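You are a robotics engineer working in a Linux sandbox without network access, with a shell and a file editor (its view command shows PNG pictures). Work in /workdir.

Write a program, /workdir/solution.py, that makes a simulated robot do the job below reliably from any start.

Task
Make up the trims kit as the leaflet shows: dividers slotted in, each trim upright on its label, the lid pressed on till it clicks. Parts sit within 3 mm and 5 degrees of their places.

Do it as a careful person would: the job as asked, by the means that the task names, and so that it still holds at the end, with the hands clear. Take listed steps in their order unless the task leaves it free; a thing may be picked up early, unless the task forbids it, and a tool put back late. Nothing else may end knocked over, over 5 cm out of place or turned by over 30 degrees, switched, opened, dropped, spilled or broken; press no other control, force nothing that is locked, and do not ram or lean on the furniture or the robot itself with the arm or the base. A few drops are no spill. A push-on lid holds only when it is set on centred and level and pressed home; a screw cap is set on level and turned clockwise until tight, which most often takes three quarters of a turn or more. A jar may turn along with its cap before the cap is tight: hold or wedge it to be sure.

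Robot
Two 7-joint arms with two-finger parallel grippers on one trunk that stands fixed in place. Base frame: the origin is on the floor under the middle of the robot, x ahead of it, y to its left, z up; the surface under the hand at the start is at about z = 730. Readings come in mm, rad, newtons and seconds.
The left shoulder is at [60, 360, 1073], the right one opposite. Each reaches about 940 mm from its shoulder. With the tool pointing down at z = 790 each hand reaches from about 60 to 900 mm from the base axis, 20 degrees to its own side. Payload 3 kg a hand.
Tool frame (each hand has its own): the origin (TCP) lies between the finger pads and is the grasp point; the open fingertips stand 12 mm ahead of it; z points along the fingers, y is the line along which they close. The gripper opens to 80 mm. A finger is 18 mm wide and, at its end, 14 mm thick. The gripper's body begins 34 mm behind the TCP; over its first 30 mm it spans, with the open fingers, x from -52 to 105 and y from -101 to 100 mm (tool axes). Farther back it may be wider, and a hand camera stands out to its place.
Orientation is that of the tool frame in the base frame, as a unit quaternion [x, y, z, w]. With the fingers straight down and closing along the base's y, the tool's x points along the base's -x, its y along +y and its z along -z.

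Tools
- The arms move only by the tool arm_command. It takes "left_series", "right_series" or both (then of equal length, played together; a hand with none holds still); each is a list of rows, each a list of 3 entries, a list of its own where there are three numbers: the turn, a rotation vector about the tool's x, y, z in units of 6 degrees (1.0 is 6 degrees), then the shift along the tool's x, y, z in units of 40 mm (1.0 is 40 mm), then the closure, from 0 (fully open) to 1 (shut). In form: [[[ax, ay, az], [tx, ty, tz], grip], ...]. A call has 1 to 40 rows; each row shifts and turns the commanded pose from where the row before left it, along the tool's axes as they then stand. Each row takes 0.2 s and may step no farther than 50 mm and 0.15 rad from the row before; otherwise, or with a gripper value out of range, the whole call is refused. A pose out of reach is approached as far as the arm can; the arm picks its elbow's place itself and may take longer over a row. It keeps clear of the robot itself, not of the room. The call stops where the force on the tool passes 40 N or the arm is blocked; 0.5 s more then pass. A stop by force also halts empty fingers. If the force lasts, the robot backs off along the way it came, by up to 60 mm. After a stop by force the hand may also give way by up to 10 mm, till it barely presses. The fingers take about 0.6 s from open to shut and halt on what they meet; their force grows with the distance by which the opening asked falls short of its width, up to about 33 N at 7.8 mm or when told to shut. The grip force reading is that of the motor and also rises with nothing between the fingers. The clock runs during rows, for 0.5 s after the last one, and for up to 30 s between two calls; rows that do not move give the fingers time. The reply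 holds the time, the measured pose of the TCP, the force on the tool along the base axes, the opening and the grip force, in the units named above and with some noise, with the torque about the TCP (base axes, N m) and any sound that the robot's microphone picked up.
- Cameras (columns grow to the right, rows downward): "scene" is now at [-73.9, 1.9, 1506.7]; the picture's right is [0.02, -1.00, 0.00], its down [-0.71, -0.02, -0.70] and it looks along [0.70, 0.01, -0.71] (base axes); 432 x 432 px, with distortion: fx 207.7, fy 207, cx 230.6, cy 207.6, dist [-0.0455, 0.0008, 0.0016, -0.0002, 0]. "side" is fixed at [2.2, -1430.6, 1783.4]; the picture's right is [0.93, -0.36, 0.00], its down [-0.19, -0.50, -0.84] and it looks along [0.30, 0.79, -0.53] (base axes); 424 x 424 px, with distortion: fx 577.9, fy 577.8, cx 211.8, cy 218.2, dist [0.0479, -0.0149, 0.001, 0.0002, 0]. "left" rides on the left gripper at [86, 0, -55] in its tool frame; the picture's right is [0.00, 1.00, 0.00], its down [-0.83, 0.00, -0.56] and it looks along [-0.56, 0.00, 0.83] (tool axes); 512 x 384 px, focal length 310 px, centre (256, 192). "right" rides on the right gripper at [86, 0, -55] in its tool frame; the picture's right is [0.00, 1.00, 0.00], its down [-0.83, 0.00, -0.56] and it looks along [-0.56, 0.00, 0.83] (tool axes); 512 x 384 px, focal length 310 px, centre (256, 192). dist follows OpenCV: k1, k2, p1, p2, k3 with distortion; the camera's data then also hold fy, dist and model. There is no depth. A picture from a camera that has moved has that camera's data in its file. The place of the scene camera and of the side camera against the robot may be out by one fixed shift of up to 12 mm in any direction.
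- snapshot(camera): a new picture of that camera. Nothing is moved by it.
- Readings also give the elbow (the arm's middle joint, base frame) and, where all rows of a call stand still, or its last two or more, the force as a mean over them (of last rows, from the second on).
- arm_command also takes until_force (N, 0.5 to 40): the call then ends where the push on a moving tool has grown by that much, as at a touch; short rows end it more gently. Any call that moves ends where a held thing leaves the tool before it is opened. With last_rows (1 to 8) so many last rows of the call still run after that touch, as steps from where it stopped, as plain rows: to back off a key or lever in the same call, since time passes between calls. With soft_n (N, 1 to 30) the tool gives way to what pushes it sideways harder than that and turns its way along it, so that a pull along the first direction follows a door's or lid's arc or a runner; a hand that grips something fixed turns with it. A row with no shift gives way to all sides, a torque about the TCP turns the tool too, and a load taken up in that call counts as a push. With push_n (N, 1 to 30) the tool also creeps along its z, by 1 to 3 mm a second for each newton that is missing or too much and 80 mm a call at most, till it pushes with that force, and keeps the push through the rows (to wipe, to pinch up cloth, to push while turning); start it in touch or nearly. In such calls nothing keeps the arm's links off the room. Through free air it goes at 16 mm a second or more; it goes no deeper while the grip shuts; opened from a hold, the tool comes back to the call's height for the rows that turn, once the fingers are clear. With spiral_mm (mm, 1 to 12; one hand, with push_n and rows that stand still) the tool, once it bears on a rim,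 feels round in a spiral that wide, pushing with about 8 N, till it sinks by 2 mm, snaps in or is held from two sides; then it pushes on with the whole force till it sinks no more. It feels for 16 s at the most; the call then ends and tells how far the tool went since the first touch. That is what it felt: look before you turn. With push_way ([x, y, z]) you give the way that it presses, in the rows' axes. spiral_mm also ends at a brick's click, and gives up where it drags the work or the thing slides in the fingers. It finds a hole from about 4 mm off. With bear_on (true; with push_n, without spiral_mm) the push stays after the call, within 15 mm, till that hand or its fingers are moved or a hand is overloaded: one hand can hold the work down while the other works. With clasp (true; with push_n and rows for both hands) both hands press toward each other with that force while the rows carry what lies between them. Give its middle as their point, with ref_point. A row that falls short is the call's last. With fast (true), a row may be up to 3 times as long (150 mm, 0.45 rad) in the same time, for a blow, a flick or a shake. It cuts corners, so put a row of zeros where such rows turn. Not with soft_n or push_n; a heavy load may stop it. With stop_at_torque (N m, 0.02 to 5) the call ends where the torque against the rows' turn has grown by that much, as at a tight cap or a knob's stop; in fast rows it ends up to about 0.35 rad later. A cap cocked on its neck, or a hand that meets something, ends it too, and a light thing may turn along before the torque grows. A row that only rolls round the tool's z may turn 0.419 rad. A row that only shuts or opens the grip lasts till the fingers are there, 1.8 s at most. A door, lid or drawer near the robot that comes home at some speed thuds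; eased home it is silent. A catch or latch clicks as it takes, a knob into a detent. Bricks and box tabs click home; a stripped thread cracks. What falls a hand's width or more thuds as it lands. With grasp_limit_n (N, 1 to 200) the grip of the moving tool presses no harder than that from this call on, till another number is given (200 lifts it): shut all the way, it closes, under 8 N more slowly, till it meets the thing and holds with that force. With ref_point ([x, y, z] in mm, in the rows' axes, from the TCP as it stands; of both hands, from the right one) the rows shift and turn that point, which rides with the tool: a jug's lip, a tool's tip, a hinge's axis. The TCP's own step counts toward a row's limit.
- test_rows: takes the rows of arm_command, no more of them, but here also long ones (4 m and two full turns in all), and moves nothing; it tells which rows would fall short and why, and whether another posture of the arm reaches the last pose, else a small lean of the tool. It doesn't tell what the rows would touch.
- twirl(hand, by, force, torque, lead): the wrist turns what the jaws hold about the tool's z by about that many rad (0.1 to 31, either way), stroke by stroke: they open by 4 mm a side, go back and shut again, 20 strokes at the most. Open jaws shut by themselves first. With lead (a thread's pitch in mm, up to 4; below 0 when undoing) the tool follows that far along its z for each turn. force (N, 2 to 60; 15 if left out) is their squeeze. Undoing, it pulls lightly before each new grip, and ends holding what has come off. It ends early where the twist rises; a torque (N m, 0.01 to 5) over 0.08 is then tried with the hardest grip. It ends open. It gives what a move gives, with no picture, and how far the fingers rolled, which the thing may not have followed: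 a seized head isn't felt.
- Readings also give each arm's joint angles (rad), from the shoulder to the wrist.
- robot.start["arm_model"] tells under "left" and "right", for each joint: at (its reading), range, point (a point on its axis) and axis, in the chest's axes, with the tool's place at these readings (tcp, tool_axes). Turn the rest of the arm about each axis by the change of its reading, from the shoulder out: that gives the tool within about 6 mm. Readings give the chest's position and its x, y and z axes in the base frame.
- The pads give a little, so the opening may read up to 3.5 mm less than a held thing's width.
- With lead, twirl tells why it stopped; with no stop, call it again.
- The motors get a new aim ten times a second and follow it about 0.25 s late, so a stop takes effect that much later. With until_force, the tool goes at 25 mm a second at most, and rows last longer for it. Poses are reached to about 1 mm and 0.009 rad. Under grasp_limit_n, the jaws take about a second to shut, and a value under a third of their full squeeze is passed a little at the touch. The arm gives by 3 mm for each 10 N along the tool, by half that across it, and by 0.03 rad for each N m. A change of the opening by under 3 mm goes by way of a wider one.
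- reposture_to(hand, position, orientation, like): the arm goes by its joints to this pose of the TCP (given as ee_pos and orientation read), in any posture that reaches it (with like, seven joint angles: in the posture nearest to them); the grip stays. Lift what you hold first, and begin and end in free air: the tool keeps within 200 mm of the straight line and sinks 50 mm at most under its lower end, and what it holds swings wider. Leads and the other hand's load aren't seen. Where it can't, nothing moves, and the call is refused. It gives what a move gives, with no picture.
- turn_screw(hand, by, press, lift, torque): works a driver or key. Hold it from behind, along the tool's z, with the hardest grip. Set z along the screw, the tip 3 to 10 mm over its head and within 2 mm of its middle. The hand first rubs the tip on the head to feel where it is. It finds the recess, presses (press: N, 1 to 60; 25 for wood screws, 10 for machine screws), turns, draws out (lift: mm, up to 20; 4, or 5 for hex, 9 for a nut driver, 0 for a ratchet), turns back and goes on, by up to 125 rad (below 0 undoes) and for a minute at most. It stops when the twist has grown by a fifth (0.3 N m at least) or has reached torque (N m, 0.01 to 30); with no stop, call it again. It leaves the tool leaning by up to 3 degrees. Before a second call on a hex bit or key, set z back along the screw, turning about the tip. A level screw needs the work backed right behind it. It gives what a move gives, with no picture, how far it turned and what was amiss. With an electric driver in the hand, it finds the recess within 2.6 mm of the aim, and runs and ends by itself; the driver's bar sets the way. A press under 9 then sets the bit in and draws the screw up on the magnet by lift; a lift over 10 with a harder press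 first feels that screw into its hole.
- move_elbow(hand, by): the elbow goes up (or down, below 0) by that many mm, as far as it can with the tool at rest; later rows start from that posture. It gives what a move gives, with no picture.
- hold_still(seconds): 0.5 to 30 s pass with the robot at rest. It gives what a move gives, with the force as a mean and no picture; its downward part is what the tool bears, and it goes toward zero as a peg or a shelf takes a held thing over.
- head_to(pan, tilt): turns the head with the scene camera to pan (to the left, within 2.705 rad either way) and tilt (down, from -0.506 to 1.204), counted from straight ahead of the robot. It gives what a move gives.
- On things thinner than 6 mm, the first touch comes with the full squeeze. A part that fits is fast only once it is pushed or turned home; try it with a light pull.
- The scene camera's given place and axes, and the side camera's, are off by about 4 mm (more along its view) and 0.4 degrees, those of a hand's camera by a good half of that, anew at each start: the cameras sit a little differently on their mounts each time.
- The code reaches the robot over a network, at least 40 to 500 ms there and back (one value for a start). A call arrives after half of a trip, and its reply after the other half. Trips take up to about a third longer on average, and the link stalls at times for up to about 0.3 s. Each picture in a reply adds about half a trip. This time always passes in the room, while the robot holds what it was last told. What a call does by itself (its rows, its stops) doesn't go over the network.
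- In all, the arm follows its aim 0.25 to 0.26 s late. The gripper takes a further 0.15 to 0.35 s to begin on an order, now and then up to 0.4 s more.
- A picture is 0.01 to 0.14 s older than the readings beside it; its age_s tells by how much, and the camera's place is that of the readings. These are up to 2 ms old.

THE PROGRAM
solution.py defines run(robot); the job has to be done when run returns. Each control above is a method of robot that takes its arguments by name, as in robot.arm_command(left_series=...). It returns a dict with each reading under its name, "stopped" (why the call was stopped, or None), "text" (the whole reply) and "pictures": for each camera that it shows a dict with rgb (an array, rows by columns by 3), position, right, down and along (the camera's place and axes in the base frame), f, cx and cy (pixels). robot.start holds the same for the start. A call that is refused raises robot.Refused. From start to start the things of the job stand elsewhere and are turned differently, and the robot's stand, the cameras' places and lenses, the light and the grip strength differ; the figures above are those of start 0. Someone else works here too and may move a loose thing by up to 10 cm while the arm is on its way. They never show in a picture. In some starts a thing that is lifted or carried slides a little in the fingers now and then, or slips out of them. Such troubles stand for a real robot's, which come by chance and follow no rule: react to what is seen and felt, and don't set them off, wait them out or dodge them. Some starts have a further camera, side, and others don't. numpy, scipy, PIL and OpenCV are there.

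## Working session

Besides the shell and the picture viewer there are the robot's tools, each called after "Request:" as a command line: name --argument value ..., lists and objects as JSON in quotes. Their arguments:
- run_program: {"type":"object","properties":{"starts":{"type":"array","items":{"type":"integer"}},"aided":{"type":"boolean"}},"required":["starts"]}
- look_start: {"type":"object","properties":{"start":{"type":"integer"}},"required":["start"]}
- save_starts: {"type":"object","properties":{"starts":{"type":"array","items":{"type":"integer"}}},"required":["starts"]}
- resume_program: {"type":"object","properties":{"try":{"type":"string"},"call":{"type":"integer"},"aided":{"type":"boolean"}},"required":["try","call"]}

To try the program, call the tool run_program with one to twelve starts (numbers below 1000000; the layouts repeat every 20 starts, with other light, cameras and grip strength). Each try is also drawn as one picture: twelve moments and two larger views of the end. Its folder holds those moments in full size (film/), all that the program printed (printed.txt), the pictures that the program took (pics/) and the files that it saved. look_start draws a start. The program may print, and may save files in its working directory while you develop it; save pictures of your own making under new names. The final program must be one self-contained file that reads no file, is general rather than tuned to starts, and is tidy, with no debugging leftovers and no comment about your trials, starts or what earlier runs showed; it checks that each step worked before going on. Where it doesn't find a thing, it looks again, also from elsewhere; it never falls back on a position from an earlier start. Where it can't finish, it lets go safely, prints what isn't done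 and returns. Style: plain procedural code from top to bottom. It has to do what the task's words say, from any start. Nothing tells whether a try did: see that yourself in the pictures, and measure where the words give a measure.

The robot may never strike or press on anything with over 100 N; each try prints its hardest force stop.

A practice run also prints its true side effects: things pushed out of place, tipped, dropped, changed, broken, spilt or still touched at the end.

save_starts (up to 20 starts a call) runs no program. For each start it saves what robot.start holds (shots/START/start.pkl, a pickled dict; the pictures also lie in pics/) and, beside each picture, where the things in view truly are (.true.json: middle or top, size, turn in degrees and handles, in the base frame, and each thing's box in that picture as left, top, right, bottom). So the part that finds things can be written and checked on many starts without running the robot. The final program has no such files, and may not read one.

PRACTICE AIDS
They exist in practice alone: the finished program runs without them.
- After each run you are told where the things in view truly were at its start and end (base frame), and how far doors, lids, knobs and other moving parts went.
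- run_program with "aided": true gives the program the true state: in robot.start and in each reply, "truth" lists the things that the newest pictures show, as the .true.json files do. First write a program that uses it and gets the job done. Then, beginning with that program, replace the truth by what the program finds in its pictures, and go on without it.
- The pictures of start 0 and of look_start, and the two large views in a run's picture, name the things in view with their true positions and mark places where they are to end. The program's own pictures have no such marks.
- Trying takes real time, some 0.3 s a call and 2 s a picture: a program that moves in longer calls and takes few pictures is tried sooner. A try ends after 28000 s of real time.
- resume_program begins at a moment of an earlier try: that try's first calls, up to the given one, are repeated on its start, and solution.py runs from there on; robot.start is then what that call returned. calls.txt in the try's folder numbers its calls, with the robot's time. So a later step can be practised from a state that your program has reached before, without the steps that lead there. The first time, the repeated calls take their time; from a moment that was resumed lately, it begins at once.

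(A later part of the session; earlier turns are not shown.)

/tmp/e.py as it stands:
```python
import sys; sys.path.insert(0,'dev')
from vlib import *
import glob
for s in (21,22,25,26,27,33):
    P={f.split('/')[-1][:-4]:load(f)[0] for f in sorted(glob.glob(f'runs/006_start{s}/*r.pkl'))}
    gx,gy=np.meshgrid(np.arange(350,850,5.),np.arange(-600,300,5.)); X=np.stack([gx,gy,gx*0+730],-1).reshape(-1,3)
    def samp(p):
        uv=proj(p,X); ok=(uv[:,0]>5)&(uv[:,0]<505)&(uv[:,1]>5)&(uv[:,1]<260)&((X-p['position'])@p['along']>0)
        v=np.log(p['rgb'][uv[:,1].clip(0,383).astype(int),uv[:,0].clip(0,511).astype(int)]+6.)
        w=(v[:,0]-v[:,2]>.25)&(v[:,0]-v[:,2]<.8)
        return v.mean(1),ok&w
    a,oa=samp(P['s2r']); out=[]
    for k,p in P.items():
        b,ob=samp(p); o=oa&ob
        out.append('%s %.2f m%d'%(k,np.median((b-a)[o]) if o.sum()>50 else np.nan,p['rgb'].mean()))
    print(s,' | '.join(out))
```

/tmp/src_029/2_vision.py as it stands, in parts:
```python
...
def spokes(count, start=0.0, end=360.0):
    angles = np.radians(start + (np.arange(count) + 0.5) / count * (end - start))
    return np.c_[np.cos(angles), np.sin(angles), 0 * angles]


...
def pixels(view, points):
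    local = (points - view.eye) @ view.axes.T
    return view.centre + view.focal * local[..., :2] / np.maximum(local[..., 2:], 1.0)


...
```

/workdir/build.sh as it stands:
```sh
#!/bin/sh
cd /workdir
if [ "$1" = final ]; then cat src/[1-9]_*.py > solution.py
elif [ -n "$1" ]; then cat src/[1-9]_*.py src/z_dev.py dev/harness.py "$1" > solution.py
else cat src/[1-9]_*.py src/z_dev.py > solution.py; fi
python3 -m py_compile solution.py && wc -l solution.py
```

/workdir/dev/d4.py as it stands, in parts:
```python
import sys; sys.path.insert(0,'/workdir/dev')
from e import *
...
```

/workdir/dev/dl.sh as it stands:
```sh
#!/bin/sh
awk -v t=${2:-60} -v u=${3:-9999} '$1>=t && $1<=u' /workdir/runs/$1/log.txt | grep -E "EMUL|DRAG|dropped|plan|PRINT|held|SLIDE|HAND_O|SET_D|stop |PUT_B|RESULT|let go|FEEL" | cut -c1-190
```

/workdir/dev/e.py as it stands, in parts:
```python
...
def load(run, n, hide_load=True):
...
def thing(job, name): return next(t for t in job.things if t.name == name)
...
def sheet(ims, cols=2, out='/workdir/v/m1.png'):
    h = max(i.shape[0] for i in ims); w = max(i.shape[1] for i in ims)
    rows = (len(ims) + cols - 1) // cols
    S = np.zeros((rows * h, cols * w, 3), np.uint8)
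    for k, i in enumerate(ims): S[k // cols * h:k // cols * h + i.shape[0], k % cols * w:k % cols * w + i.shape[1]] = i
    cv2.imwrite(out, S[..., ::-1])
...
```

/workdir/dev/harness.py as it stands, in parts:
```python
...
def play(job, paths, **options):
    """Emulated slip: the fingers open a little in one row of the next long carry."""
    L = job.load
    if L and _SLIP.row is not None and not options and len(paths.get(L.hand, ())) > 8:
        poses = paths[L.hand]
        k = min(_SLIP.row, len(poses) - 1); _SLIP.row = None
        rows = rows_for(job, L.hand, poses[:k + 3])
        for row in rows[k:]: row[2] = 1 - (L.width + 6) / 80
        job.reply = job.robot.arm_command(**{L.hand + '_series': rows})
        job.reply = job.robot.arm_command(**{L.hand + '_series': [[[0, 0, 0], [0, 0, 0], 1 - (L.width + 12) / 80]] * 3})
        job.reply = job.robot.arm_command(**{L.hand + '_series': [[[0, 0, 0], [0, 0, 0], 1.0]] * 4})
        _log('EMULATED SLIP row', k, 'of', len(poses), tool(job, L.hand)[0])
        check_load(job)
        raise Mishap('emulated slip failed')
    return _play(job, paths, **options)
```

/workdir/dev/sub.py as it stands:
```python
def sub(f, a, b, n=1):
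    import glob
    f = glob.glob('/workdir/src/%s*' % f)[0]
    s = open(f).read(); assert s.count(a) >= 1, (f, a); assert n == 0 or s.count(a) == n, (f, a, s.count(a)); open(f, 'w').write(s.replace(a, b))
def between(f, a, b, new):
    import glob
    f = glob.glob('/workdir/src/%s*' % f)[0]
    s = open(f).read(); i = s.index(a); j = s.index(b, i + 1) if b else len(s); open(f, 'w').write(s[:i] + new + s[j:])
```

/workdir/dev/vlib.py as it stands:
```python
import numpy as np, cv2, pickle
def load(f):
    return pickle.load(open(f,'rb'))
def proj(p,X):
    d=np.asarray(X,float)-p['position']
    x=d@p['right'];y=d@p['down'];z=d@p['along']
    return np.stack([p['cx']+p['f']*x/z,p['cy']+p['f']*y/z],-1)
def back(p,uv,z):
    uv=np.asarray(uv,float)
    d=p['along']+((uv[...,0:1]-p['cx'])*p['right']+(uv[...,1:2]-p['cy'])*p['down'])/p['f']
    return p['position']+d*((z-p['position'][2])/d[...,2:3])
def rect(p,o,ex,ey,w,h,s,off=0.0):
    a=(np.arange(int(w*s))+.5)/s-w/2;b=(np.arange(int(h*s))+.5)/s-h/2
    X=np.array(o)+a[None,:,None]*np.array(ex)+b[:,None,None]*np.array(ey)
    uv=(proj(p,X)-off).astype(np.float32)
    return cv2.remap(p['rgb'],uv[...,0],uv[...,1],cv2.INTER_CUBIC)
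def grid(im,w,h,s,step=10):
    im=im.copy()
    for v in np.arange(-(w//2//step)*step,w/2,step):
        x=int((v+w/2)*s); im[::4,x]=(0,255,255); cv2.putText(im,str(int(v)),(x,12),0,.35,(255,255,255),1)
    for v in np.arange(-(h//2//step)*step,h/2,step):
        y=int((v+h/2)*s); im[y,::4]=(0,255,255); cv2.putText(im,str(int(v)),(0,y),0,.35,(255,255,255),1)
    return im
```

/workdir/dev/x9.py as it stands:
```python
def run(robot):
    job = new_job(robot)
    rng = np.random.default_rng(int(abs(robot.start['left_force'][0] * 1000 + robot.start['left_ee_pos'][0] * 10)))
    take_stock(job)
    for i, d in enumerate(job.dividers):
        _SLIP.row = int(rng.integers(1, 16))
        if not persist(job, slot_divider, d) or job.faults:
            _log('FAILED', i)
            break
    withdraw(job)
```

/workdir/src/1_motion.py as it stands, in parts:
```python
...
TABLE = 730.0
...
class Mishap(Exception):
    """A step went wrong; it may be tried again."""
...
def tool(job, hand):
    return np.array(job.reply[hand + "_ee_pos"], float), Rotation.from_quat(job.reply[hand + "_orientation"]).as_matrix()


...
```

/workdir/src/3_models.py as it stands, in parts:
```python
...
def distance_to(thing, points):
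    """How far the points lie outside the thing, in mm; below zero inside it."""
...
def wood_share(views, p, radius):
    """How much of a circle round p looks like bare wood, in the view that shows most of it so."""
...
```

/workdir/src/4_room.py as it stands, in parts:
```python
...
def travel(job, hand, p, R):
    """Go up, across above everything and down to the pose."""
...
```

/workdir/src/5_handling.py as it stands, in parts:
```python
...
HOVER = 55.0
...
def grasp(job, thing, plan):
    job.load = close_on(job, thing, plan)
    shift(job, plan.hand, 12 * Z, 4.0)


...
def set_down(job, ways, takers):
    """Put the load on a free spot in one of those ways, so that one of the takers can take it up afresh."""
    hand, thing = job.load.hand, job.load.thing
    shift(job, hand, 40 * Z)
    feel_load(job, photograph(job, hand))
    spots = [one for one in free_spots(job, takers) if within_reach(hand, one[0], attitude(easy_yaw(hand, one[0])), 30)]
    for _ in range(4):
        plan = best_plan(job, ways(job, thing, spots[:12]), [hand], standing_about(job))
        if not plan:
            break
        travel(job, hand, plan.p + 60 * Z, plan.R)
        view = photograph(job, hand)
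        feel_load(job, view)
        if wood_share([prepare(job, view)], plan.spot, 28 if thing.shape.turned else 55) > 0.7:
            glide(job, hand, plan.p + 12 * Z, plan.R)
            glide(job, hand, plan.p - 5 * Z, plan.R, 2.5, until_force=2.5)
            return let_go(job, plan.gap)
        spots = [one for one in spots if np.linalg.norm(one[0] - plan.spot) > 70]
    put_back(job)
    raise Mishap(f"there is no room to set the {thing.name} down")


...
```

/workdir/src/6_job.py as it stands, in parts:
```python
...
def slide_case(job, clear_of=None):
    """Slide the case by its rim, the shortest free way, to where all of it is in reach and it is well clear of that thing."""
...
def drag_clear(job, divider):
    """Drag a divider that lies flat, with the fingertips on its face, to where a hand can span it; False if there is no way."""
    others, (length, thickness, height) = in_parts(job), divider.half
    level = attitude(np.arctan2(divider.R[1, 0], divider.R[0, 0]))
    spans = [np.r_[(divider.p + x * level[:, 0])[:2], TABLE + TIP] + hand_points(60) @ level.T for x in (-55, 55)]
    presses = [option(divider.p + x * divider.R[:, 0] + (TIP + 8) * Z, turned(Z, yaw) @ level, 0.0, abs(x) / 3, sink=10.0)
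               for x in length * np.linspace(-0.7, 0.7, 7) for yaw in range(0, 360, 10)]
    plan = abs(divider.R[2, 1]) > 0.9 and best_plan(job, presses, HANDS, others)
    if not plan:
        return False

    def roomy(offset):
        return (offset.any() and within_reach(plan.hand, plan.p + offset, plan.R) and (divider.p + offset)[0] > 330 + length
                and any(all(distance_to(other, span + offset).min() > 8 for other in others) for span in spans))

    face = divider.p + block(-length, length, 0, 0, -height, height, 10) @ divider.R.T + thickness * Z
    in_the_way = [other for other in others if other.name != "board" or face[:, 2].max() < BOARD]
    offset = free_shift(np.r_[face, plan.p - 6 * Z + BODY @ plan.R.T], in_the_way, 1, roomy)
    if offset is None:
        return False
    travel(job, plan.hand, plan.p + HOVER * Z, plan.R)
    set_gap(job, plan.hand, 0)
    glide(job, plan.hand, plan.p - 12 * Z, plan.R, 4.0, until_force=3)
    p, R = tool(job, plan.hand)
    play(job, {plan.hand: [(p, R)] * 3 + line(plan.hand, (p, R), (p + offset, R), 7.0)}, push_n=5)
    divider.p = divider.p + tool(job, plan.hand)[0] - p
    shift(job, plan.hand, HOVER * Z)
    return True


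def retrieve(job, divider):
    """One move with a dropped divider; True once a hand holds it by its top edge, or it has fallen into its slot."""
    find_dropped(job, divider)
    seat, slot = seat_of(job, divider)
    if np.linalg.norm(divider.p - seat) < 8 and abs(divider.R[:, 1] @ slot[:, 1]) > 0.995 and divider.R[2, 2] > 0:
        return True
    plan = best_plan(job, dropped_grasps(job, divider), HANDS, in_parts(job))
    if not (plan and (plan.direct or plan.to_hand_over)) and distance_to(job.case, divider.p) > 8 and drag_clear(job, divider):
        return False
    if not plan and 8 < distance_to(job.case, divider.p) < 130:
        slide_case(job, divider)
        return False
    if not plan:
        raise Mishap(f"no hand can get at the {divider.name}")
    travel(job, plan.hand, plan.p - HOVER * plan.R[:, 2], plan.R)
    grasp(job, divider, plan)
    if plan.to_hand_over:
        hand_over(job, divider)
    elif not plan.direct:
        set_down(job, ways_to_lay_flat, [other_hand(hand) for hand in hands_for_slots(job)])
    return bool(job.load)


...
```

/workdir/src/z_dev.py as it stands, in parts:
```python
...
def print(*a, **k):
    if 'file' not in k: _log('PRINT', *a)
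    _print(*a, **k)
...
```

```bash
cd /workdir && dev/dl.sh 033_start2 160 300 | grep -v "dropped \[" | cut -c1-150; dev/dl.sh 033_start2 432 560 | grep -v "dropped \[" | cut -c1-150; python3 dev/e.py 033_start2 26 28 41 43
```

```text
  166    dropped_in (array([ 608.4, -355.3,  736.5]), 'e1.15 t0.66 s1.87 tilt 104', 'ERR [-0.6 -0.3  0.5] tilt 104 yaw -175.0')
  166    plan 624 ('right', array([ 552.6, -359.8,  748.9]), 'lean 4 gap 53 cost 175', '', 'endwise', '')
  166    DRAG_CLEAR long divider cpu 62 wall 271
  166     plan 252 ('right', array([ 608.4, -355.3,  757. ]), 'lean 0 gap 0 cost 0', '', '', '')
  178     stop right [610.3, -355.7, 752.9] [0.8, -0.2, 0.8] gap 0.0
  199    dropped_in (array([ 606.8, -340.8,  731.5]), 'e1.10 t0.66 s1.81 tilt 90', 'ERR [-0.2  0.2  0.5] tilt 90 yaw 176.0')
  199    plan 496 ('right', array([ 537.9, -336.3,  747.5]), 'lean 0 gap 54 cost 167', '', 'endwise', '')
  199    DRAG_CLEAR long divider cpu 70 wall 303
  199     plan 252 ('right', array([ 635. , -342.6,  752.1]), 'lean 0 gap 0 cost 9', '', '', '')
  209     stop right [635.6, -342.6, 745.3] [-0.3, 0.0, 0.0] gap 0.0
  234    dropped_in (array([ 589.7, -341.3,  731.7]), 'e1.14 t0.66 s1.83 tilt 91', 'ERR [-17.3  -0.3   0.7] tilt 90 yaw 176.0')
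  234    plan 496 ('right', array([ 533.8, -337.5,  747.6]), 'lean 1 gap 54 cost 163', '', 'endwise', '')
  234    DRAG_CLEAR long divider cpu 78 wall 342
  234     plan 252 ('right', array([ 561.6, -339.5,  752.2]), 'lean 0 gap 0 cost 9', '', '', '')
  246     stop right [561.5, -339.7, 745.3] [-0.1, -0.6, 0.7] gap 0.0
  268    dropped_in (array([ 580.6, -340.5,  731.5]), 'e1.09 t0.66 s1.83 tilt 91', 'ERR [-26.4   0.5   0.5] tilt 90 yaw 176.0')
  268    plan 496 ('right', array([ 537.6, -337.6,  747.4]), 'lean 1 gap 54 cost 159', '', 'endwise', '')
  268    DRAG_CLEAR long divider cpu 86 wall 381
  268     plan 252 ('right', array([ 552.4, -338.7,  752. ]), 'lean 0 gap 0 cost 9', '', '', '')
  279     stop right [552.2, -339.5, 745.3] [1.0, -0.3, 0.4] gap 0.0
  432    dropped_in (array([ 535.3, -340.4,  731.7]), 'e1.19 t0.67 s1.83 tilt 90', 'ERR [-71.7   0.6   0.7] tilt 90 yaw 176.0')
  432    plan 496 ('right', array([ 521.8, -339.4,  747.7]), 'lean 0 gap 54 cost 150', '', 'endwise', '')
  432    DRAG_CLEAR long divider cpu 123 wall 561
  432     plan 252 ('right', array([ 535.3, -340.4,  752.2]), 'lean 0 gap 0 cost 0', '', '', '')
  444     stop right [533.8, -341.5, 745.4] [-0.1, -0.1, 0.9] gap 0.0
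  465    dropped_in (array([ 527.4, -339.7,  732.1]), 'e1.20 t0.67 s1.83 tilt 91', 'ERR [-79.6   1.3   1.1] tilt 90 yaw 176.0')
  465    plan 496 ('right', array([ 514. , -338.7,  748.1]), 'lean 1 gap 54 cost 150', '', 'endwise', '')
  465    DRAG_CLEAR long divider cpu 130 wall 599
  465     plan 252 ('right', array([ 527.4, -339.7,  752.6]), 'lean 0 gap 0 cost 0', '', '', '')
  477     stop right [527.2, -339.8, 745.4] [-1.1, -0.1, 0.9] gap 0.0
  498    dropped_in (array([ 518.7, -339.1,  731.6]), 'e1.22 t0.68 s1.83 tilt 90', 'ERR [-88.3   1.9   0.6] tilt 90 yaw 176.0')
  498    plan 496 ('right', array([ 532.1, -339.9,  747.7]), 'lean 0 gap 54 cost 150', '', 'endwise', '')
  498    DRAG_CLEAR long divider cpu 137 wall 634
  498     plan 252 ('right', array([ 518.7, -339.1,  752.1]), 'lean 0 gap 0 cost 0', '', '', '')
  510     stop right [519.6, -338.6, 745.3] [-0.2, -0.2, 1.4] gap 0.0
  532    dropped_in (array([ 509.3, -338. ,  731.2]), 'e1.22 t0.69 s1.82 tilt 90', 'ERR [-97.7   3.    0.2] tilt 90 yaw 176.0')
  532    plan 496 ('right', array([ 522.7, -338.8,  747.3]), 'lean 0 gap 54 cost 150', '', 'endwise', '')
  532    DRAG_CLEAR long divider cpu 145 wall 673
  532     plan 252 ('right', array([ 509.3, -338. ,  751.7]), 'lean 0 gap 0 cost 0', '', '', '')
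  543     stop right [511.7, -336.9, 745.3] [-1.8, -0.1, 1.5] gap 0.0
```

View /workdir/v/m1.png

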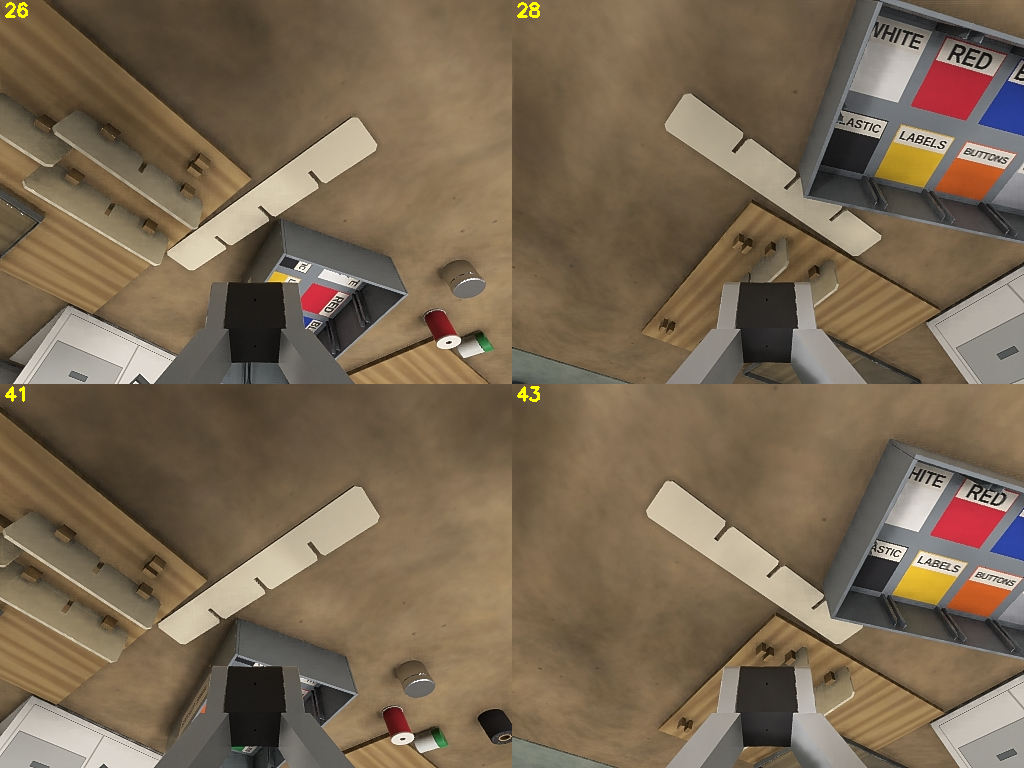

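```bash
cd /workdir && python3 - <<'EOF'
import sys; sys.path.insert(0,'/workdir/dev')
from sub import *
between('6', '''    if not (plan and (plan.direct or plan.to_hand_over))''', '''    travel(job, plan.hand, plan.p - HOVER * plan.R[:, 2], plan.R)
    grasp(job, divider, plan)''', '''    if not plan:
        from_case = distance_to(job.case, divider.p)
        if from_case > 8 and drag_clear(job, divider):
            return False
        if 8 < from_case < 130:
            slide_case(job, divider)
            return False
        raise Mishap(f"no hand can get at the {divider.name}")
''')
s=open('/workdir/dev/harness.py').read()
s=s.replace("""        raise Mishap('emulated slip failed')""","""        raise RuntimeError('emulated slip failed')""")
open('/workdir/dev/harness.py','w').write(s)
EOF
sed -i 's/rng.integers(1, 16)/rng.integers(2, 11)/' dev/x9.py; ./build.sh dev/x9.py; grep -E "HAND_O|ENDW|let go" runs/033_start2/log.txt | head -4 | cut -c1-120;  grep -E "plan .*onward" runs/033_start2/log.txt | cut -c1-120
```

```text
1919 solution.py
  626    held long divider ENDWISE 38.8 [-68.9   0.   10.8] pitch 179.2
  626    HAND_OVER long divider cpu 159 wall 774
  647     let go [607.5   9.4 906. ] gap 38.8 -> 60.0 [0.1, 1.4, -0.3]
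  676   let go [ 677.8 -210.7  770.5] gap 2.5 -> 12.0 [-0.9, 0.0, 1.7]
  607    plan 496 ('left', array([ 422.6, -333.8,  747.9]), 'lean 1 gap 54 cost 66', '', 'endwise', 'onward')
  861    plan 248 ('left', array([ 403.1, -164.1,  748.3]), 'lean 0 gap 54 cost 66', '', 'endwise', 'onward')
```

Request:
run_program --starts '[2,3,7,13,17]' --aided true

```text
start 2: the program ran to its end; ended at 862 s after 438 calls; force stops 0; side effects: none; picture: runs/034_start2/film.png
truly, at the start (base frame, mm): trims case middle [693.0, -205.0, 756.0], turned 22.0 degrees; long divider middle [608.0, -505.0, 758.0], turned -90.0 degrees; short divider middle [641.0, -445.0, 758.0], turned -90.0 degrees; short divider middle [671.0, -565.0, 758.0], turned -90.0 degrees; short divider middle [701.0, -445.0, 758.0], turned -90.0 degrees; small white spool middle [824.0, 95.0, 757.0], turned -92.0 degrees; small red spool middle [568.0, -51.0, 749.0], turned 7.0 degrees; small blue spool middle [866.0, 171.0, 757.0], turned -63.0 degrees; needle tube middle [557.0, 31.0, 741.0], turned -91.0 degrees; elastic roll middle [472.0, 51.0, 745.0], turned 22.0 degrees; size label roll middle [782.0, -4.0, 753.0], turned -179.0 degrees; orange button pot middle [760.0, 190.0, 756.0], turned 170.0 degrees; press stud tin middle [508.0, -115.0, 744.0], turned 104.0 degrees; trims case lid middle [879.0, -567.0, 752.0], turned -6.0 degrees; small pink spool middle [628.0, 159.0, 757.0], turned -90.0 degrees; trims kit parts board middle [733.0, 125.0, 734.0], turned -90.0 degrees
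truly, at the end (base frame, mm): trims case middle [690.0, -202.0, 756.0], turned 22.0 degrees; long divider middle [690.0, -202.0, 756.0], turned -158.0 degrees; short divider middle [633.0, -225.0, 756.0], turned -68.0 degrees; short divider middle [690.0, -202.0, 756.0], turned -68.0 degrees; short divider middle [747.0, -179.0, 756.0], turned -68.0 degrees; small white spool middle [824.0, 95.0, 757.0], turned -92.0 degrees; small red spool middle [568.0, -51.0, 749.0], turned 7.0 degrees; small blue spool middle [866.0, 171.0, 757.0], turned -63.0 degrees; needle tube middle [557.0, 31.0, 741.0], turned -91.0 degrees; elastic roll middle [472.0, 51.0, 745.0], turned 22.0 degrees; size label roll middle [782.0, -4.0, 753.0], turned -179.0 degrees; orange button pot middle [760.0, 190.0, 756.0], turned 170.0 degrees; press stud tin middle [508.0, -115.0, 744.0], turned 104.0 degrees; trims case lid middle [882.0, -568.0, 752.0], turned -7.0 degrees; trims kit parts board middle [736.0, -504.0, 740.0], turned -91.0 degrees
the long divider slipped out of the fingers; trying again
the short divider slipped out of the fingers; trying again
the short divider slipped out of the fingers; trying again
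the fingers did not close on the short divider; trying again
the fingers did not close on the short divider; trying again
the fingers did not close on the short divider; trying again
there is no room to set the short divider down; trying again
the short divider slipped out of the fingers; trying again

start 3: the program crashed; ended at 222 s after 107 calls; force stops 0; side effects: trims short0 is still touched; picture: runs/034_start3/film.png
truly, at the start (base frame, mm): trims case middle [711.0, -88.0, 756.0], turned -174.0 degrees; long divider middle [608.0, -355.0, 758.0], turned -90.0 degrees; short divider middle [641.0, -295.0, 758.0], turned -90.0 degrees; short divider middle [671.0, -415.0, 758.0], turned -90.0 degrees; short divider middle [701.0, -295.0, 758.0], turned -90.0 degrees; small white spool middle [821.0, 293.0, 757.0], turned -7.0 degrees; small red spool middle [440.0, 338.0, 749.0], turned -109.0 degrees; small blue spool middle [804.0, 77.0, 749.0], turned -90.0 degrees; needle tube middle [768.0, 182.0, 757.0], turned 168.0 degrees; elastic roll middle [897.0, 249.0, 745.0], turned -47.0 degrees; size label roll middle [618.0, 461.0, 745.0], turned 63.0 degrees; orange button pot middle [495.0, 172.0, 748.0], turned -166.0 degrees; press stud tin middle [563.0, 94.0, 744.0], turned 115.0 degrees; trims case lid middle [801.0, -355.0, 752.0], turned -90.0 degrees; small pink spool middle [628.0, 309.0, 757.0], turned -90.0 degrees; purple button pot middle [703.0, 377.0, 756.0], turned -90.0 degrees
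truly, at the end (base frame, mm): trims case middle [677.0, -107.0, 756.0], turned -174.0 degrees; long divider middle [677.0, -107.0, 756.0], turned -174.0 degrees; short divider middle [735.0, -98.0, 797.0], turned -81.0 degrees; short divider middle [671.0, -415.0, 758.0], turned -90.0 degrees; short divider middle [701.0, -295.0, 758.0], turned -90.0 degrees; small white spool middle [821.0, 293.0, 757.0], turned -7.0 degrees; small red spool middle [440.0, 338.0, 749.0], turned -109.0 degrees; small blue spool middle [804.0, 77.0, 749.0], turned -90.0 degrees; needle tube middle [768.0, 182.0, 757.0], turned 168.0 degrees; elastic roll middle [897.0, 249.0, 745.0], turned -47.0 degrees; size label roll middle [618.0, 461.0, 745.0], turned 63.0 degrees; orange button pot middle [495.0, 172.0, 748.0], turned -166.0 degrees; press stud tin middle [563.0, 94.0, 744.0], turned 115.0 degrees; trims case lid middle [801.0, -355.0, 752.0], turned -90.0 degrees; trims kit leaflet middle [983.0, -40.0, 863.0], turned -90.0 degrees; trims kit parts board middle [733.0, -355.0, 740.0], turned -90.0 degrees
the long divider slipped out of the fingers; trying again
Traceback (most recent call last):
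  File "solution.py", line 1916, in run
    if not persist(job, slot_divider, d) or job.faults:
           ~~~~~~~^^^^^^^^^^^^^^^^^^^^^^
  File "solution.py", line 1722, in persist
    if step(job, thing):
       ~~~~^^^^^^^^^^^^
  File "solution.py", line 1780, in w
    try: r = fn(*a, **k)
             ~~^^^^^^^^^
  File "solution.py", line 1467, in slot_divider
    p, R = hover_over_case(job, lambda: poses_to_set(job, x, 0, CASE_FLOOR + 20, yaw))
           ~~~~~~~~~~~~~~~^^^^^^^^^^^^^^^^^^^^^^^^^^^^^^^^^^^^^^^^^^^^^^^^^^^^^^^^^^^^
  File "solution.py", line 1181, in hover_over_case
    travel(job, load.hand, np.r_[p[:2], RIM + 12 - lowest], R)
    ~~~~~~^^^^^^^^^^^^^^^^^^^^^^^^^^^^^^^^^^^^^^^^^^^^^^^^^^^^
  File "solution.py", line 1780, in w
    try: r = fn(*a, **k)
             ~~^^^^^^^^^
  File "solution.py", line 779, in travel
    play(job, {hand: up + across + down})
    ~~~~^^^^^^^^^^^^^^^^^^^^^^^^^^^^^^^^^
  File "solution.py", line 1908, in play
    raise RuntimeError('emulated slip failed')
RuntimeError: emulated slip failed

start 7: the program ran to its end; ended at 1170 s after 539 calls; force stops 0; side effects: none; picture: runs/034_start7/film.png
truly, at the start (base frame, mm): trims case middle [643.0, -93.0, 756.0], turned -82.0 degrees; long divider middle [558.0, -405.0, 758.0], turned -90.0 degrees; short divider middle [591.0, -345.0, 758.0], turned -90.0 degrees; short divider middle [621.0, -465.0, 758.0], turned -90.0 degrees; short divider middle [651.0, -345.0, 758.0], turned -90.0 degrees; small white spool middle [564.0, 47.0, 744.0], turned 7.0 degrees; small red spool middle [489.0, 393.0, 749.0], turned -19.0 degrees; small blue spool middle [741.0, 134.0, 757.0], turned -171.0 degrees; needle tube middle [501.0, -94.0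, 749.0], turned -67.0 degrees; elastic roll middle [552.0, 182.0, 753.0], turned 102.0 degrees; size label roll middle [444.0, -194.0, 745.0], turned 40.0 degrees; orange button pot middle [431.0, 125.0, 748.0], turned 1.0 degrees; press stud tin middle [623.0, 258.0, 752.0], turned -94.0 degrees; trims case lid middle [751.0, -405.0, 752.0], turned -90.0 degrees; small pink spool middle [578.0, 259.0, 757.0], turned -90.0 degrees; purple button pot middle [653.0, 327.0, 756.0], turned -90.0 degrees
truly, at the end (base frame, mm): trims case middle [718.0, -79.0, 756.0], turned -83.0 degrees; long divider middle [719.0, -78.0, 756.0], turned 97.0 degrees; short divider middle [711.0, -18.0, 756.0], turned -173.0 degrees; short divider middle [719.0, -79.0, 756.0], turned 7.0 degrees; short divider middle [727.0, -139.0, 756.0], turned -172.0 degrees; small white spool middle [564.0, 47.0, 744.0], turned 7.0 degrees; small red spool middle [489.0, 393.0, 749.0], turned -19.0 degrees; small blue spool middle [741.0, 134.0, 757.0], turned -171.0 degrees; needle tube middle [501.0, -94.0, 749.0], turned -67.0 degrees; elastic roll middle [552.0, 182.0, 753.0], turned 102.0 degrees; size label roll middle [444.0, -194.0, 745.0], turned 40.0 degrees; orange button pot middle [431.0, 125.0, 748.0], turned 1.0 degrees; press stud tin middle [623.0, 258.0, 752.0], turned -94.0 degrees; trims case lid middle [751.0, -405.0, 752.0], turned -90.0 degrees; purple button pot middle [653.0, 327.0, 756.0], turned -90.0 degrees; trims kit parts board middle [683.0, -405.0, 740.0], turned -90.0 degrees
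the long divider slipped out of the fingers; trying again
the long divider caught on the case; trying again
the short divider slipped out of the fingers; trying again
there is no room to set the short divider down; trying again
the short divider slipped out of the fingers; trying again
the fingers did not close on the short divider; trying again
the short divider slipped out of the fingers; trying again
the short divider slipped out of the fingers; trying again
there is no room to set the short divider down; trying again
there is no room to set the short divider down; trying again

start 13: the program ran to its end; ended at 441 s after 231 calls; force stops 0; side effects: none; picture: runs/034_start13/film.png
truly, at the start (base frame, mm): trims case middle [658.0, 11.0, 756.0], turned -38.0 degrees; long divider middle [558.0, -305.0, 758.0], turned -90.0 degrees; short divider middle [591.0, -245.0, 758.0], turned -90.0 degrees; short divider middle [621.0, -365.0, 758.0], turned -90.0 degrees; short divider middle [651.0, -245.0, 758.0], turned -90.0 degrees; small white spool middle [724.0, 147.0, 744.0], turned -14.0 degrees; small red spool middle [644.0, 564.0, 749.0], turned -135.0 degrees; small blue spool middle [365.0, 233.0, 749.0], turned 165.0 degrees; needle tube middle [696.0, 309.0, 757.0], turned -73.0 degrees; elastic roll middle [739.0, 426.0, 753.0], turned -167.0 degrees; size label roll middle [472.0, 132.0, 745.0], turned -20.0 degrees; orange button pot middle [483.0, 192.0, 748.0], turned -82.0 degrees; press stud tin middle [451.0, 289.0, 744.0], turned -167.0 degrees; trims case lid middle [814.0, -372.0, 750.0], turned -159.0 degrees; small pink spool middle [578.0, 359.0, 757.0], turned -90.0 degrees; purple button pot middle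 [653.0, 427.0, 756.0], turned -90.0 degrees
truly, at the end (base frame, mm): trims case middle [653.0, 9.0, 756.0], turned -38.0 degrees; long divider middle [653.0, 9.0, 756.0], turned -38.0 degrees; short divider middle [605.0, 46.0, 756.0], turned -129.0 degrees; short divider middle [653.0, 9.0, 756.0], turned -128.0 degrees; short divider middle [701.0, -29.0, 756.0], turned -128.0 degrees; small white spool middle [724.0, 147.0, 744.0], turned -14.0 degrees; small red spool middle [644.0, 564.0, 749.0], turned -135.0 degrees; small blue spool middle [365.0, 233.0, 749.0], turned 165.0 degrees; needle tube middle [696.0, 309.0, 757.0], turned -73.0 degrees; elastic roll middle [739.0, 426.0, 753.0], turned -167.0 degrees; size label roll middle [472.0, 132.0, 745.0], turned -20.0 degrees; orange button pot middle [483.0, 192.0, 748.0], turned -82.0 degrees; press stud tin middle [451.0, 289.0, 744.0], turned -167.0 degrees; trims case lid middle [814.0, -372.0, 750.0], turned -159.0 degrees; small pink spool middle [578.0, 359.0, 757.0], turned -90.0 degrees; purple button pot middle [653.0, 427.0, 756.0], turned -90.0 degrees
the long divider slipped out of the fingers; trying again
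the short divider slipped out of the fingers; trying again
the short divider slipped out of the fingers; trying again
the short divider slipped out of the fingers; trying again

start 17: the program ran to its end; ended at 601 s after 319 calls; force stops 0; side effects: none; picture: runs/034_start17/film.png
truly, at the start (base frame, mm): trims case middle [636.0, -81.0, 756.0], turned -91.0 degrees; long divider middle [558.0, -405.0, 758.0], turned -90.0 degrees; short divider middle [591.0, -345.0, 758.0], turned -90.0 degrees; short divider middle [621.0, -465.0, 758.0], turned -90.0 degrees; short divider middle [651.0, -345.0, 758.0], turned -90.0 degrees; small white spool middle [501.0, 57.0, 749.0], turned -127.0 degrees; small red spool middle [464.0, 283.0, 749.0], turned -121.0 degrees; small blue spool middle [767.0, 314.0, 757.0], turned -157.0 degrees; needle tube middle [792.0, -10.0, 749.0], turned -26.0 degrees; elastic roll middle [477.0, 172.0, 745.0], turned -72.0 degrees; size label roll middle [431.0, 110.0, 745.0], turned -69.0 degrees; orange button pot middle [754.0, 116.0, 756.0], turned 112.0 degrees; press stud tin middle [793.0, 207.0, 752.0], turned 163.0 degrees; trims case lid middle [800.0, -472.0, 750.0], turned 79.0 degrees; small pink spool middle [570.0, 289.0, 757.0], turned -93.0 degrees; trims kit parts board middle [673.0, 250.0, 734.0], turned -93.0 degrees
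truly, at the end (base frame, mm): trims case middle [631.0, -84.0, 756.0], turned -91.0 degrees; long divider middle [631.0, -84.0, 756.0], turned 89.0 degrees; short divider middle [632.0, -23.0, 756.0], turned 179.0 degrees; short divider middle [631.0, -84.0, 756.0], turned -1.0 degrees; short divider middle [631.0, -145.0, 756.0], turned 180.0 degrees; small white spool middle [501.0, 57.0, 749.0], turned -127.0 degrees; small red spool middle [464.0, 283.0, 749.0], turned -121.0 degrees; small blue spool middle [767.0, 314.0, 757.0], turned -157.0 degrees; needle tube middle [792.0, -10.0, 749.0], turned -26.0 degrees; elastic roll middle [477.0, 172.0, 745.0], turned -72.0 degrees; size label roll middle [431.0, 110.0, 745.0], turned -69.0 degrees; orange button pot middle [754.0, 116.0, 756.0], turned 112.0 degrees; press stud tin middle [793.0, 207.0, 752.0], turned 163.0 degrees; trims case lid middle [808.0, -471.0, 750.0], turned 77.0 degrees; small pink spool middle [570.0, 289.0, 757.0], turned -93.0 degrees; purple button pot middle [648.0, 353.0, 756.0], turned -93.0 degrees
the long divider slipped out of the fingers; trying again
the short divider slipped out of the fingers; trying again
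the fingers did not close on the short divider; trying again
the fingers did not close on the short divider; trying again
the short divider slipped out of the fingers; trying again
the short divider slipped out of the fingers; trying again
```

```bash
cd /workdir && for s in 2 7; do echo "== $s"; grep -E -A7 "SET_DOWN" runs/034_start$s/log.txt | grep -E "SET_D|plan|PUT_B|let go|PRINT|dropped_in" | sed -E "s/cpu.*//; s/\(array\(//; s/'//g" | cut -c1-120 | head -24; done; grep -E "SLIDE|DRAG|EMUL|dropped_in|held" runs/034_start7/log.txt | sed -E "s/cpu.*//; s/\(array\(//; s/'//g; s/ERR.*//" | cut -c1-90 | sed -n 4,40p
```

```text
== 2
  150    SET_DOWN   
  152     plan 44 (right, array([ 400. , -318.3,  746.2]), lean 0 gap 60 cost -135, , , )
  162     let go [ 399.  -319.5  742.4] gap 38.9 -> 60.0 [-0.8, -0.7, 0.6]
  312    SET_DOWN   
  314     plan 100 (right, array([ 423.2, -198.3,  745.5]), lean 0 gap 60 cost -135, , , )
  323     let go [ 424.6 -197.3  742.4] gap 39.2 -> 60.0 [0.4, 0.1, 0.6]
  602    SET_DOWN   
  604     plan 100 (right, array([ 455.7, -254.5,  745.5]), lean 0 gap 60 cost -132, , , )
  609     plan 82 (right, array([400. , -68.6, 745.5]), lean 0 gap 60 cost -125, , , )
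  616     plan 76 (right, array([370. ,  21.4, 745.5]), lean 0 gap 60 cost -116, , , )
  670    SET_DOWN   
  672     plan 100 (right, array([ 455.5, -254.1,  745.5]), lean 0 gap 60 cost -132, , , )
  681     let go [ 456.7 -253.2  742.4] gap 38.8 -> 60.0 [0.2, 0.1, 1.0]
== 7
  278    SET_DOWN   
  280     plan 106 (right, array([400. ,   8.6, 745.5]), lean 0 gap 60 cost -133, , , )
  286     plan 102 (right, array([389.3, -86.6, 745.5]), lean 0 gap 60 cost -131, , , )
  291     plan 100 (right, array([ 419.3, -326.6,  745.5]), lean 0 gap 60 cost -127, , , )
  362    SET_DOWN   
  366  PRINT the short divider slipped out of the fingers; trying again
  509    SET_DOWN   
  511     plan 90 (right, array([387. , -82.6, 746.4]), lean 0 gap 60 cost -129, , , )
  523     let go [386.  -82.8 743.3] gap 38.4 -> 60.0 [0.1, -0.2, 0.9]
  699    SET_DOWN   
  701     plan 90 (right, array([ 374.1, -104.9,  746.5]), lean 0 gap 60 cost -129, , , )
  712     let go [ 375.  -104.4  743.3] gap 38.9 -> 60.0 [0.5, 0.3, -0.4]
  882    SET_DOWN   
  884     plan 92 (right, array([400. ,   8.2, 745.5]), lean 0 gap 60 cost -124, , , )
  890     plan 64 (right, array([389.1, -86.9, 745.5]), lean 0 gap 60 cost -121, , , )
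  894     plan 74 (right, array([389.1, 273.1, 745.5]), lean 0 gap 60 cost -105, , , )
  958    SET_DOWN   
  960     plan 92 (right, array([400. ,   9.4, 745.5]), lean 0 gap 60 cost -125, , , )
  966     plan 62 (right, array([389.7, -85.8, 745.5]), lean 0 gap 60 cost -121, , , )
  970     plan 72 (right, array([389.7, 274.2, 745.5]), lean 0 gap 60 cost -105, , , )
 1033    SET_DOWN   
 1035     plan 92 (right, array([400. ,   8.5, 745.5]), lean 0 gap 60 cost -125, , , )
 1041     plan 64 (right, array([389.3, -86.6, 745.5]), lean 0 gap 60 cost -121, , , )
 1046     plan 74 (right, array([389.3, 273.4, 745.5]), lean 0 gap 60 cost -105, , , )
  169    held long divider  2.5 [25.6  0.  15.4] pitch -0.3
  226   held short divider  2.4 [-13.5   0.   14.8] pitch 0.2
  233   EMULATED SLIP row 9 of 21 [ 603.3 -215.6  835.2]
  250    dropped_in [ 613.4, -301.1,  746.9]), e1.01 t0.73 s2.06 tilt 111, 
  278    held short divider ENDWISE 38.6 [38.6 -0.   3.9] pitch 179.1
  334    dropped_in [ 616.3, -300.1,  745.8]), e0.91 t0.74 s2.13 tilt 106, 
  362    held short divider ENDWISE 39.0 [38.1  0.   7.6] pitch -85.2
  362     REPLY [stopped in row 6 (right hand): the held thing left the tool; the commande
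  382    dropped_in [ 607.9, -297.7,  747.3]), e0.99 t0.71 s2.03 tilt 113, 
  382    DRAG_CLEAR short divider 
  382    SLIDE_CASE short divider 
  439    dropped_in [ 607.7, -297.5,  747.5]), e1.00 t0.72 s1.99 tilt 113, 
  485    dropped_in [ 614.5, -294.5,  746.3]), e1.01 t0.72 s2.04 tilt 109, 
  509    held short divider ENDWISE 38.5 [-26.1   0.    8.3] pitch -178.6
  543    dropped_in [399.6, -60. , 731.7]), e1.22 t0.75 s2.06 tilt 90, 
  579    held short divider ENDWISE 39.0 [52.3 -0.  11.1] pitch 29.1
  648   held short divider  2.6 [-13.8   0.   14.8] pitch -0.0
  655   EMULATED SLIP row 10 of 19 [ 687.5 -184.8  833.1]
  673    dropped_in [ 675.1, -257.5,  737.5]), e1.06 t0.71 s2.13 tilt 102, 
  699    held short divider ENDWISE 38.9 [-51.9  -0.   11.9] pitch -151.2
  732    dropped_in [400.6, -59. , 732.4]), e1.18 t0.75 s2.06 tilt 91, 
  761    held short divider ENDWISE 39.2 [52.1 -0.  10.2] pitch 145.2
  829   held short divider  2.8 [-13.3   0.   15. ] pitch -0.1
  836   EMULATED SLIP row 9 of 21 [ 680.9 -261.3  836.7]
  853    dropped_in [ 698.7, -288.2,  750.1]), e1.18 t0.69 s2.00 tilt 90, 
  882    held short divider ENDWISE 39.6 [38.2 -0.   6.3] pitch -76.5
  934    dropped_in [ 697.8, -288.2,  750.3]), e1.16 t0.68 s2.12 tilt 90, 
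  958    held short divider ENDWISE 39.0 [39.4  0.   7.3] pitch 22.9
 1009    dropped_in [ 696.2, -288.9,  749.9]), e1.22 t0.69 s2.12 tilt 90, 
 1033    held short divider ENDWISE 38.6 [38.5  0.   7.9] pitch -159.8
 1085    dropped_in [369.5, 240. , 732.5]), e1.20 t0.72 s2.10 tilt 89, 
 1109    held short divider ENDWISE 39.0 [52.6  0.  10. ] pitch -46.3
```

```bash
cd /workdir && awk '$1>=882 && $1<=900' runs/034_start7/log.txt | grep inhand | cut -c1-60; cat > dev/d5.py <<'EOF'
import sys; sys.path.insert(0,'/workdir/dev')
from e import *
ims=[]
for n in map(int, sys.argv[2:]):
    job, v = load(sys.argv[1], n)
    c = v.tool[0] + v.tool[1] @ job.load.p; c[2] = TABLE+10
    im = v.rgb.copy(); im[v.tones[...,3]<0.5] //= 3
    for u in pixels(v, np.r_[c[:2], TABLE+4] + 55*spokes(24)): cv2.circle(im, tuple(int(x) for x in u), 2, (255,0,255), -1)
    print(n, [round(float(wood_share([v], c, r)),2) for r in (28, 40, 55)])
    ims.append(im)
sheet(ims)
EOF
N=$(awk '$1>=882 && $1<=900' runs/034_start7/log.txt | grep inhand | awk '{print $3}' | tail -3); python3 dev/d5.py 034_start7 $N
```

```text
  884     inhand 69 TRUE [0.5 0.3 0.6] tilt 90
  890     inhand 70 TRUE [ 0.7 -0.3  0.6] tilt 90
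  894     inhand 71 TRUE [-0.1  0.1  0.6] tilt 90
  900     inhand 72 TRUE [ 0.4 -0.3  3.6] tilt 90
70 [0.0, 0.0, 0.67]
71 [0.0, 0.0, 0.67]
72 [0.0, 0.0, 0.67]
```

View /workdir/v/m1.png

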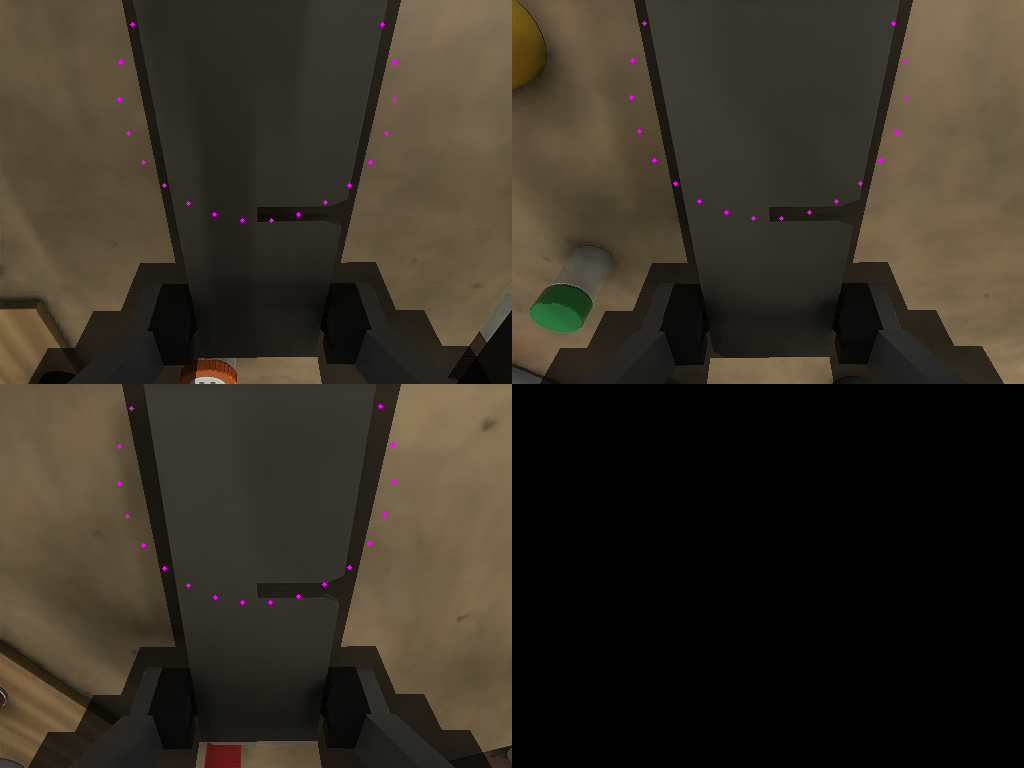

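```bash
cd /workdir && sed -i 's/for r in (28, 40, 55)/for r in (55, 65, 75)/' dev/d5.py && python3 dev/d5.py 034_start7 70 71 72 $(grep -A3 SET_DOWN runs/034_start2/log.txt | grep inhand | awk '{print $3}' | awk 'NR%2==0')
```

```text
70 [0.67, 1.0, 0.86]
71 [0.67, 1.0, 0.85]
72 [0.67, 1.0, 0.83]
24 [0.0, 0.0, 0.0]
34 [0.52, 1.0, 0.88]Traceback (most recent call last):
  File "/workdir/dev/d5.py", line 6, in <module>
    c = v.tool[0] + v.tool[1] @ job.load.p; c[2] = TABLE+10
                                ^^^^^^^^^^
AttributeError: 'NoneType' object has no attribute 'p'
```

```bash
cd /workdir && python3 - <<'EOF'
import sys; sys.path.insert(0,'/workdir/dev')
from sub import *
sub('5', '28 if thing.shape.turned else 55', '28 if thing.shape.turned else 65')
EOF
./build.sh && rm -rf /tmp/src_034 && cp -r src /tmp/src_034
```

```text
1855 solution.py
```

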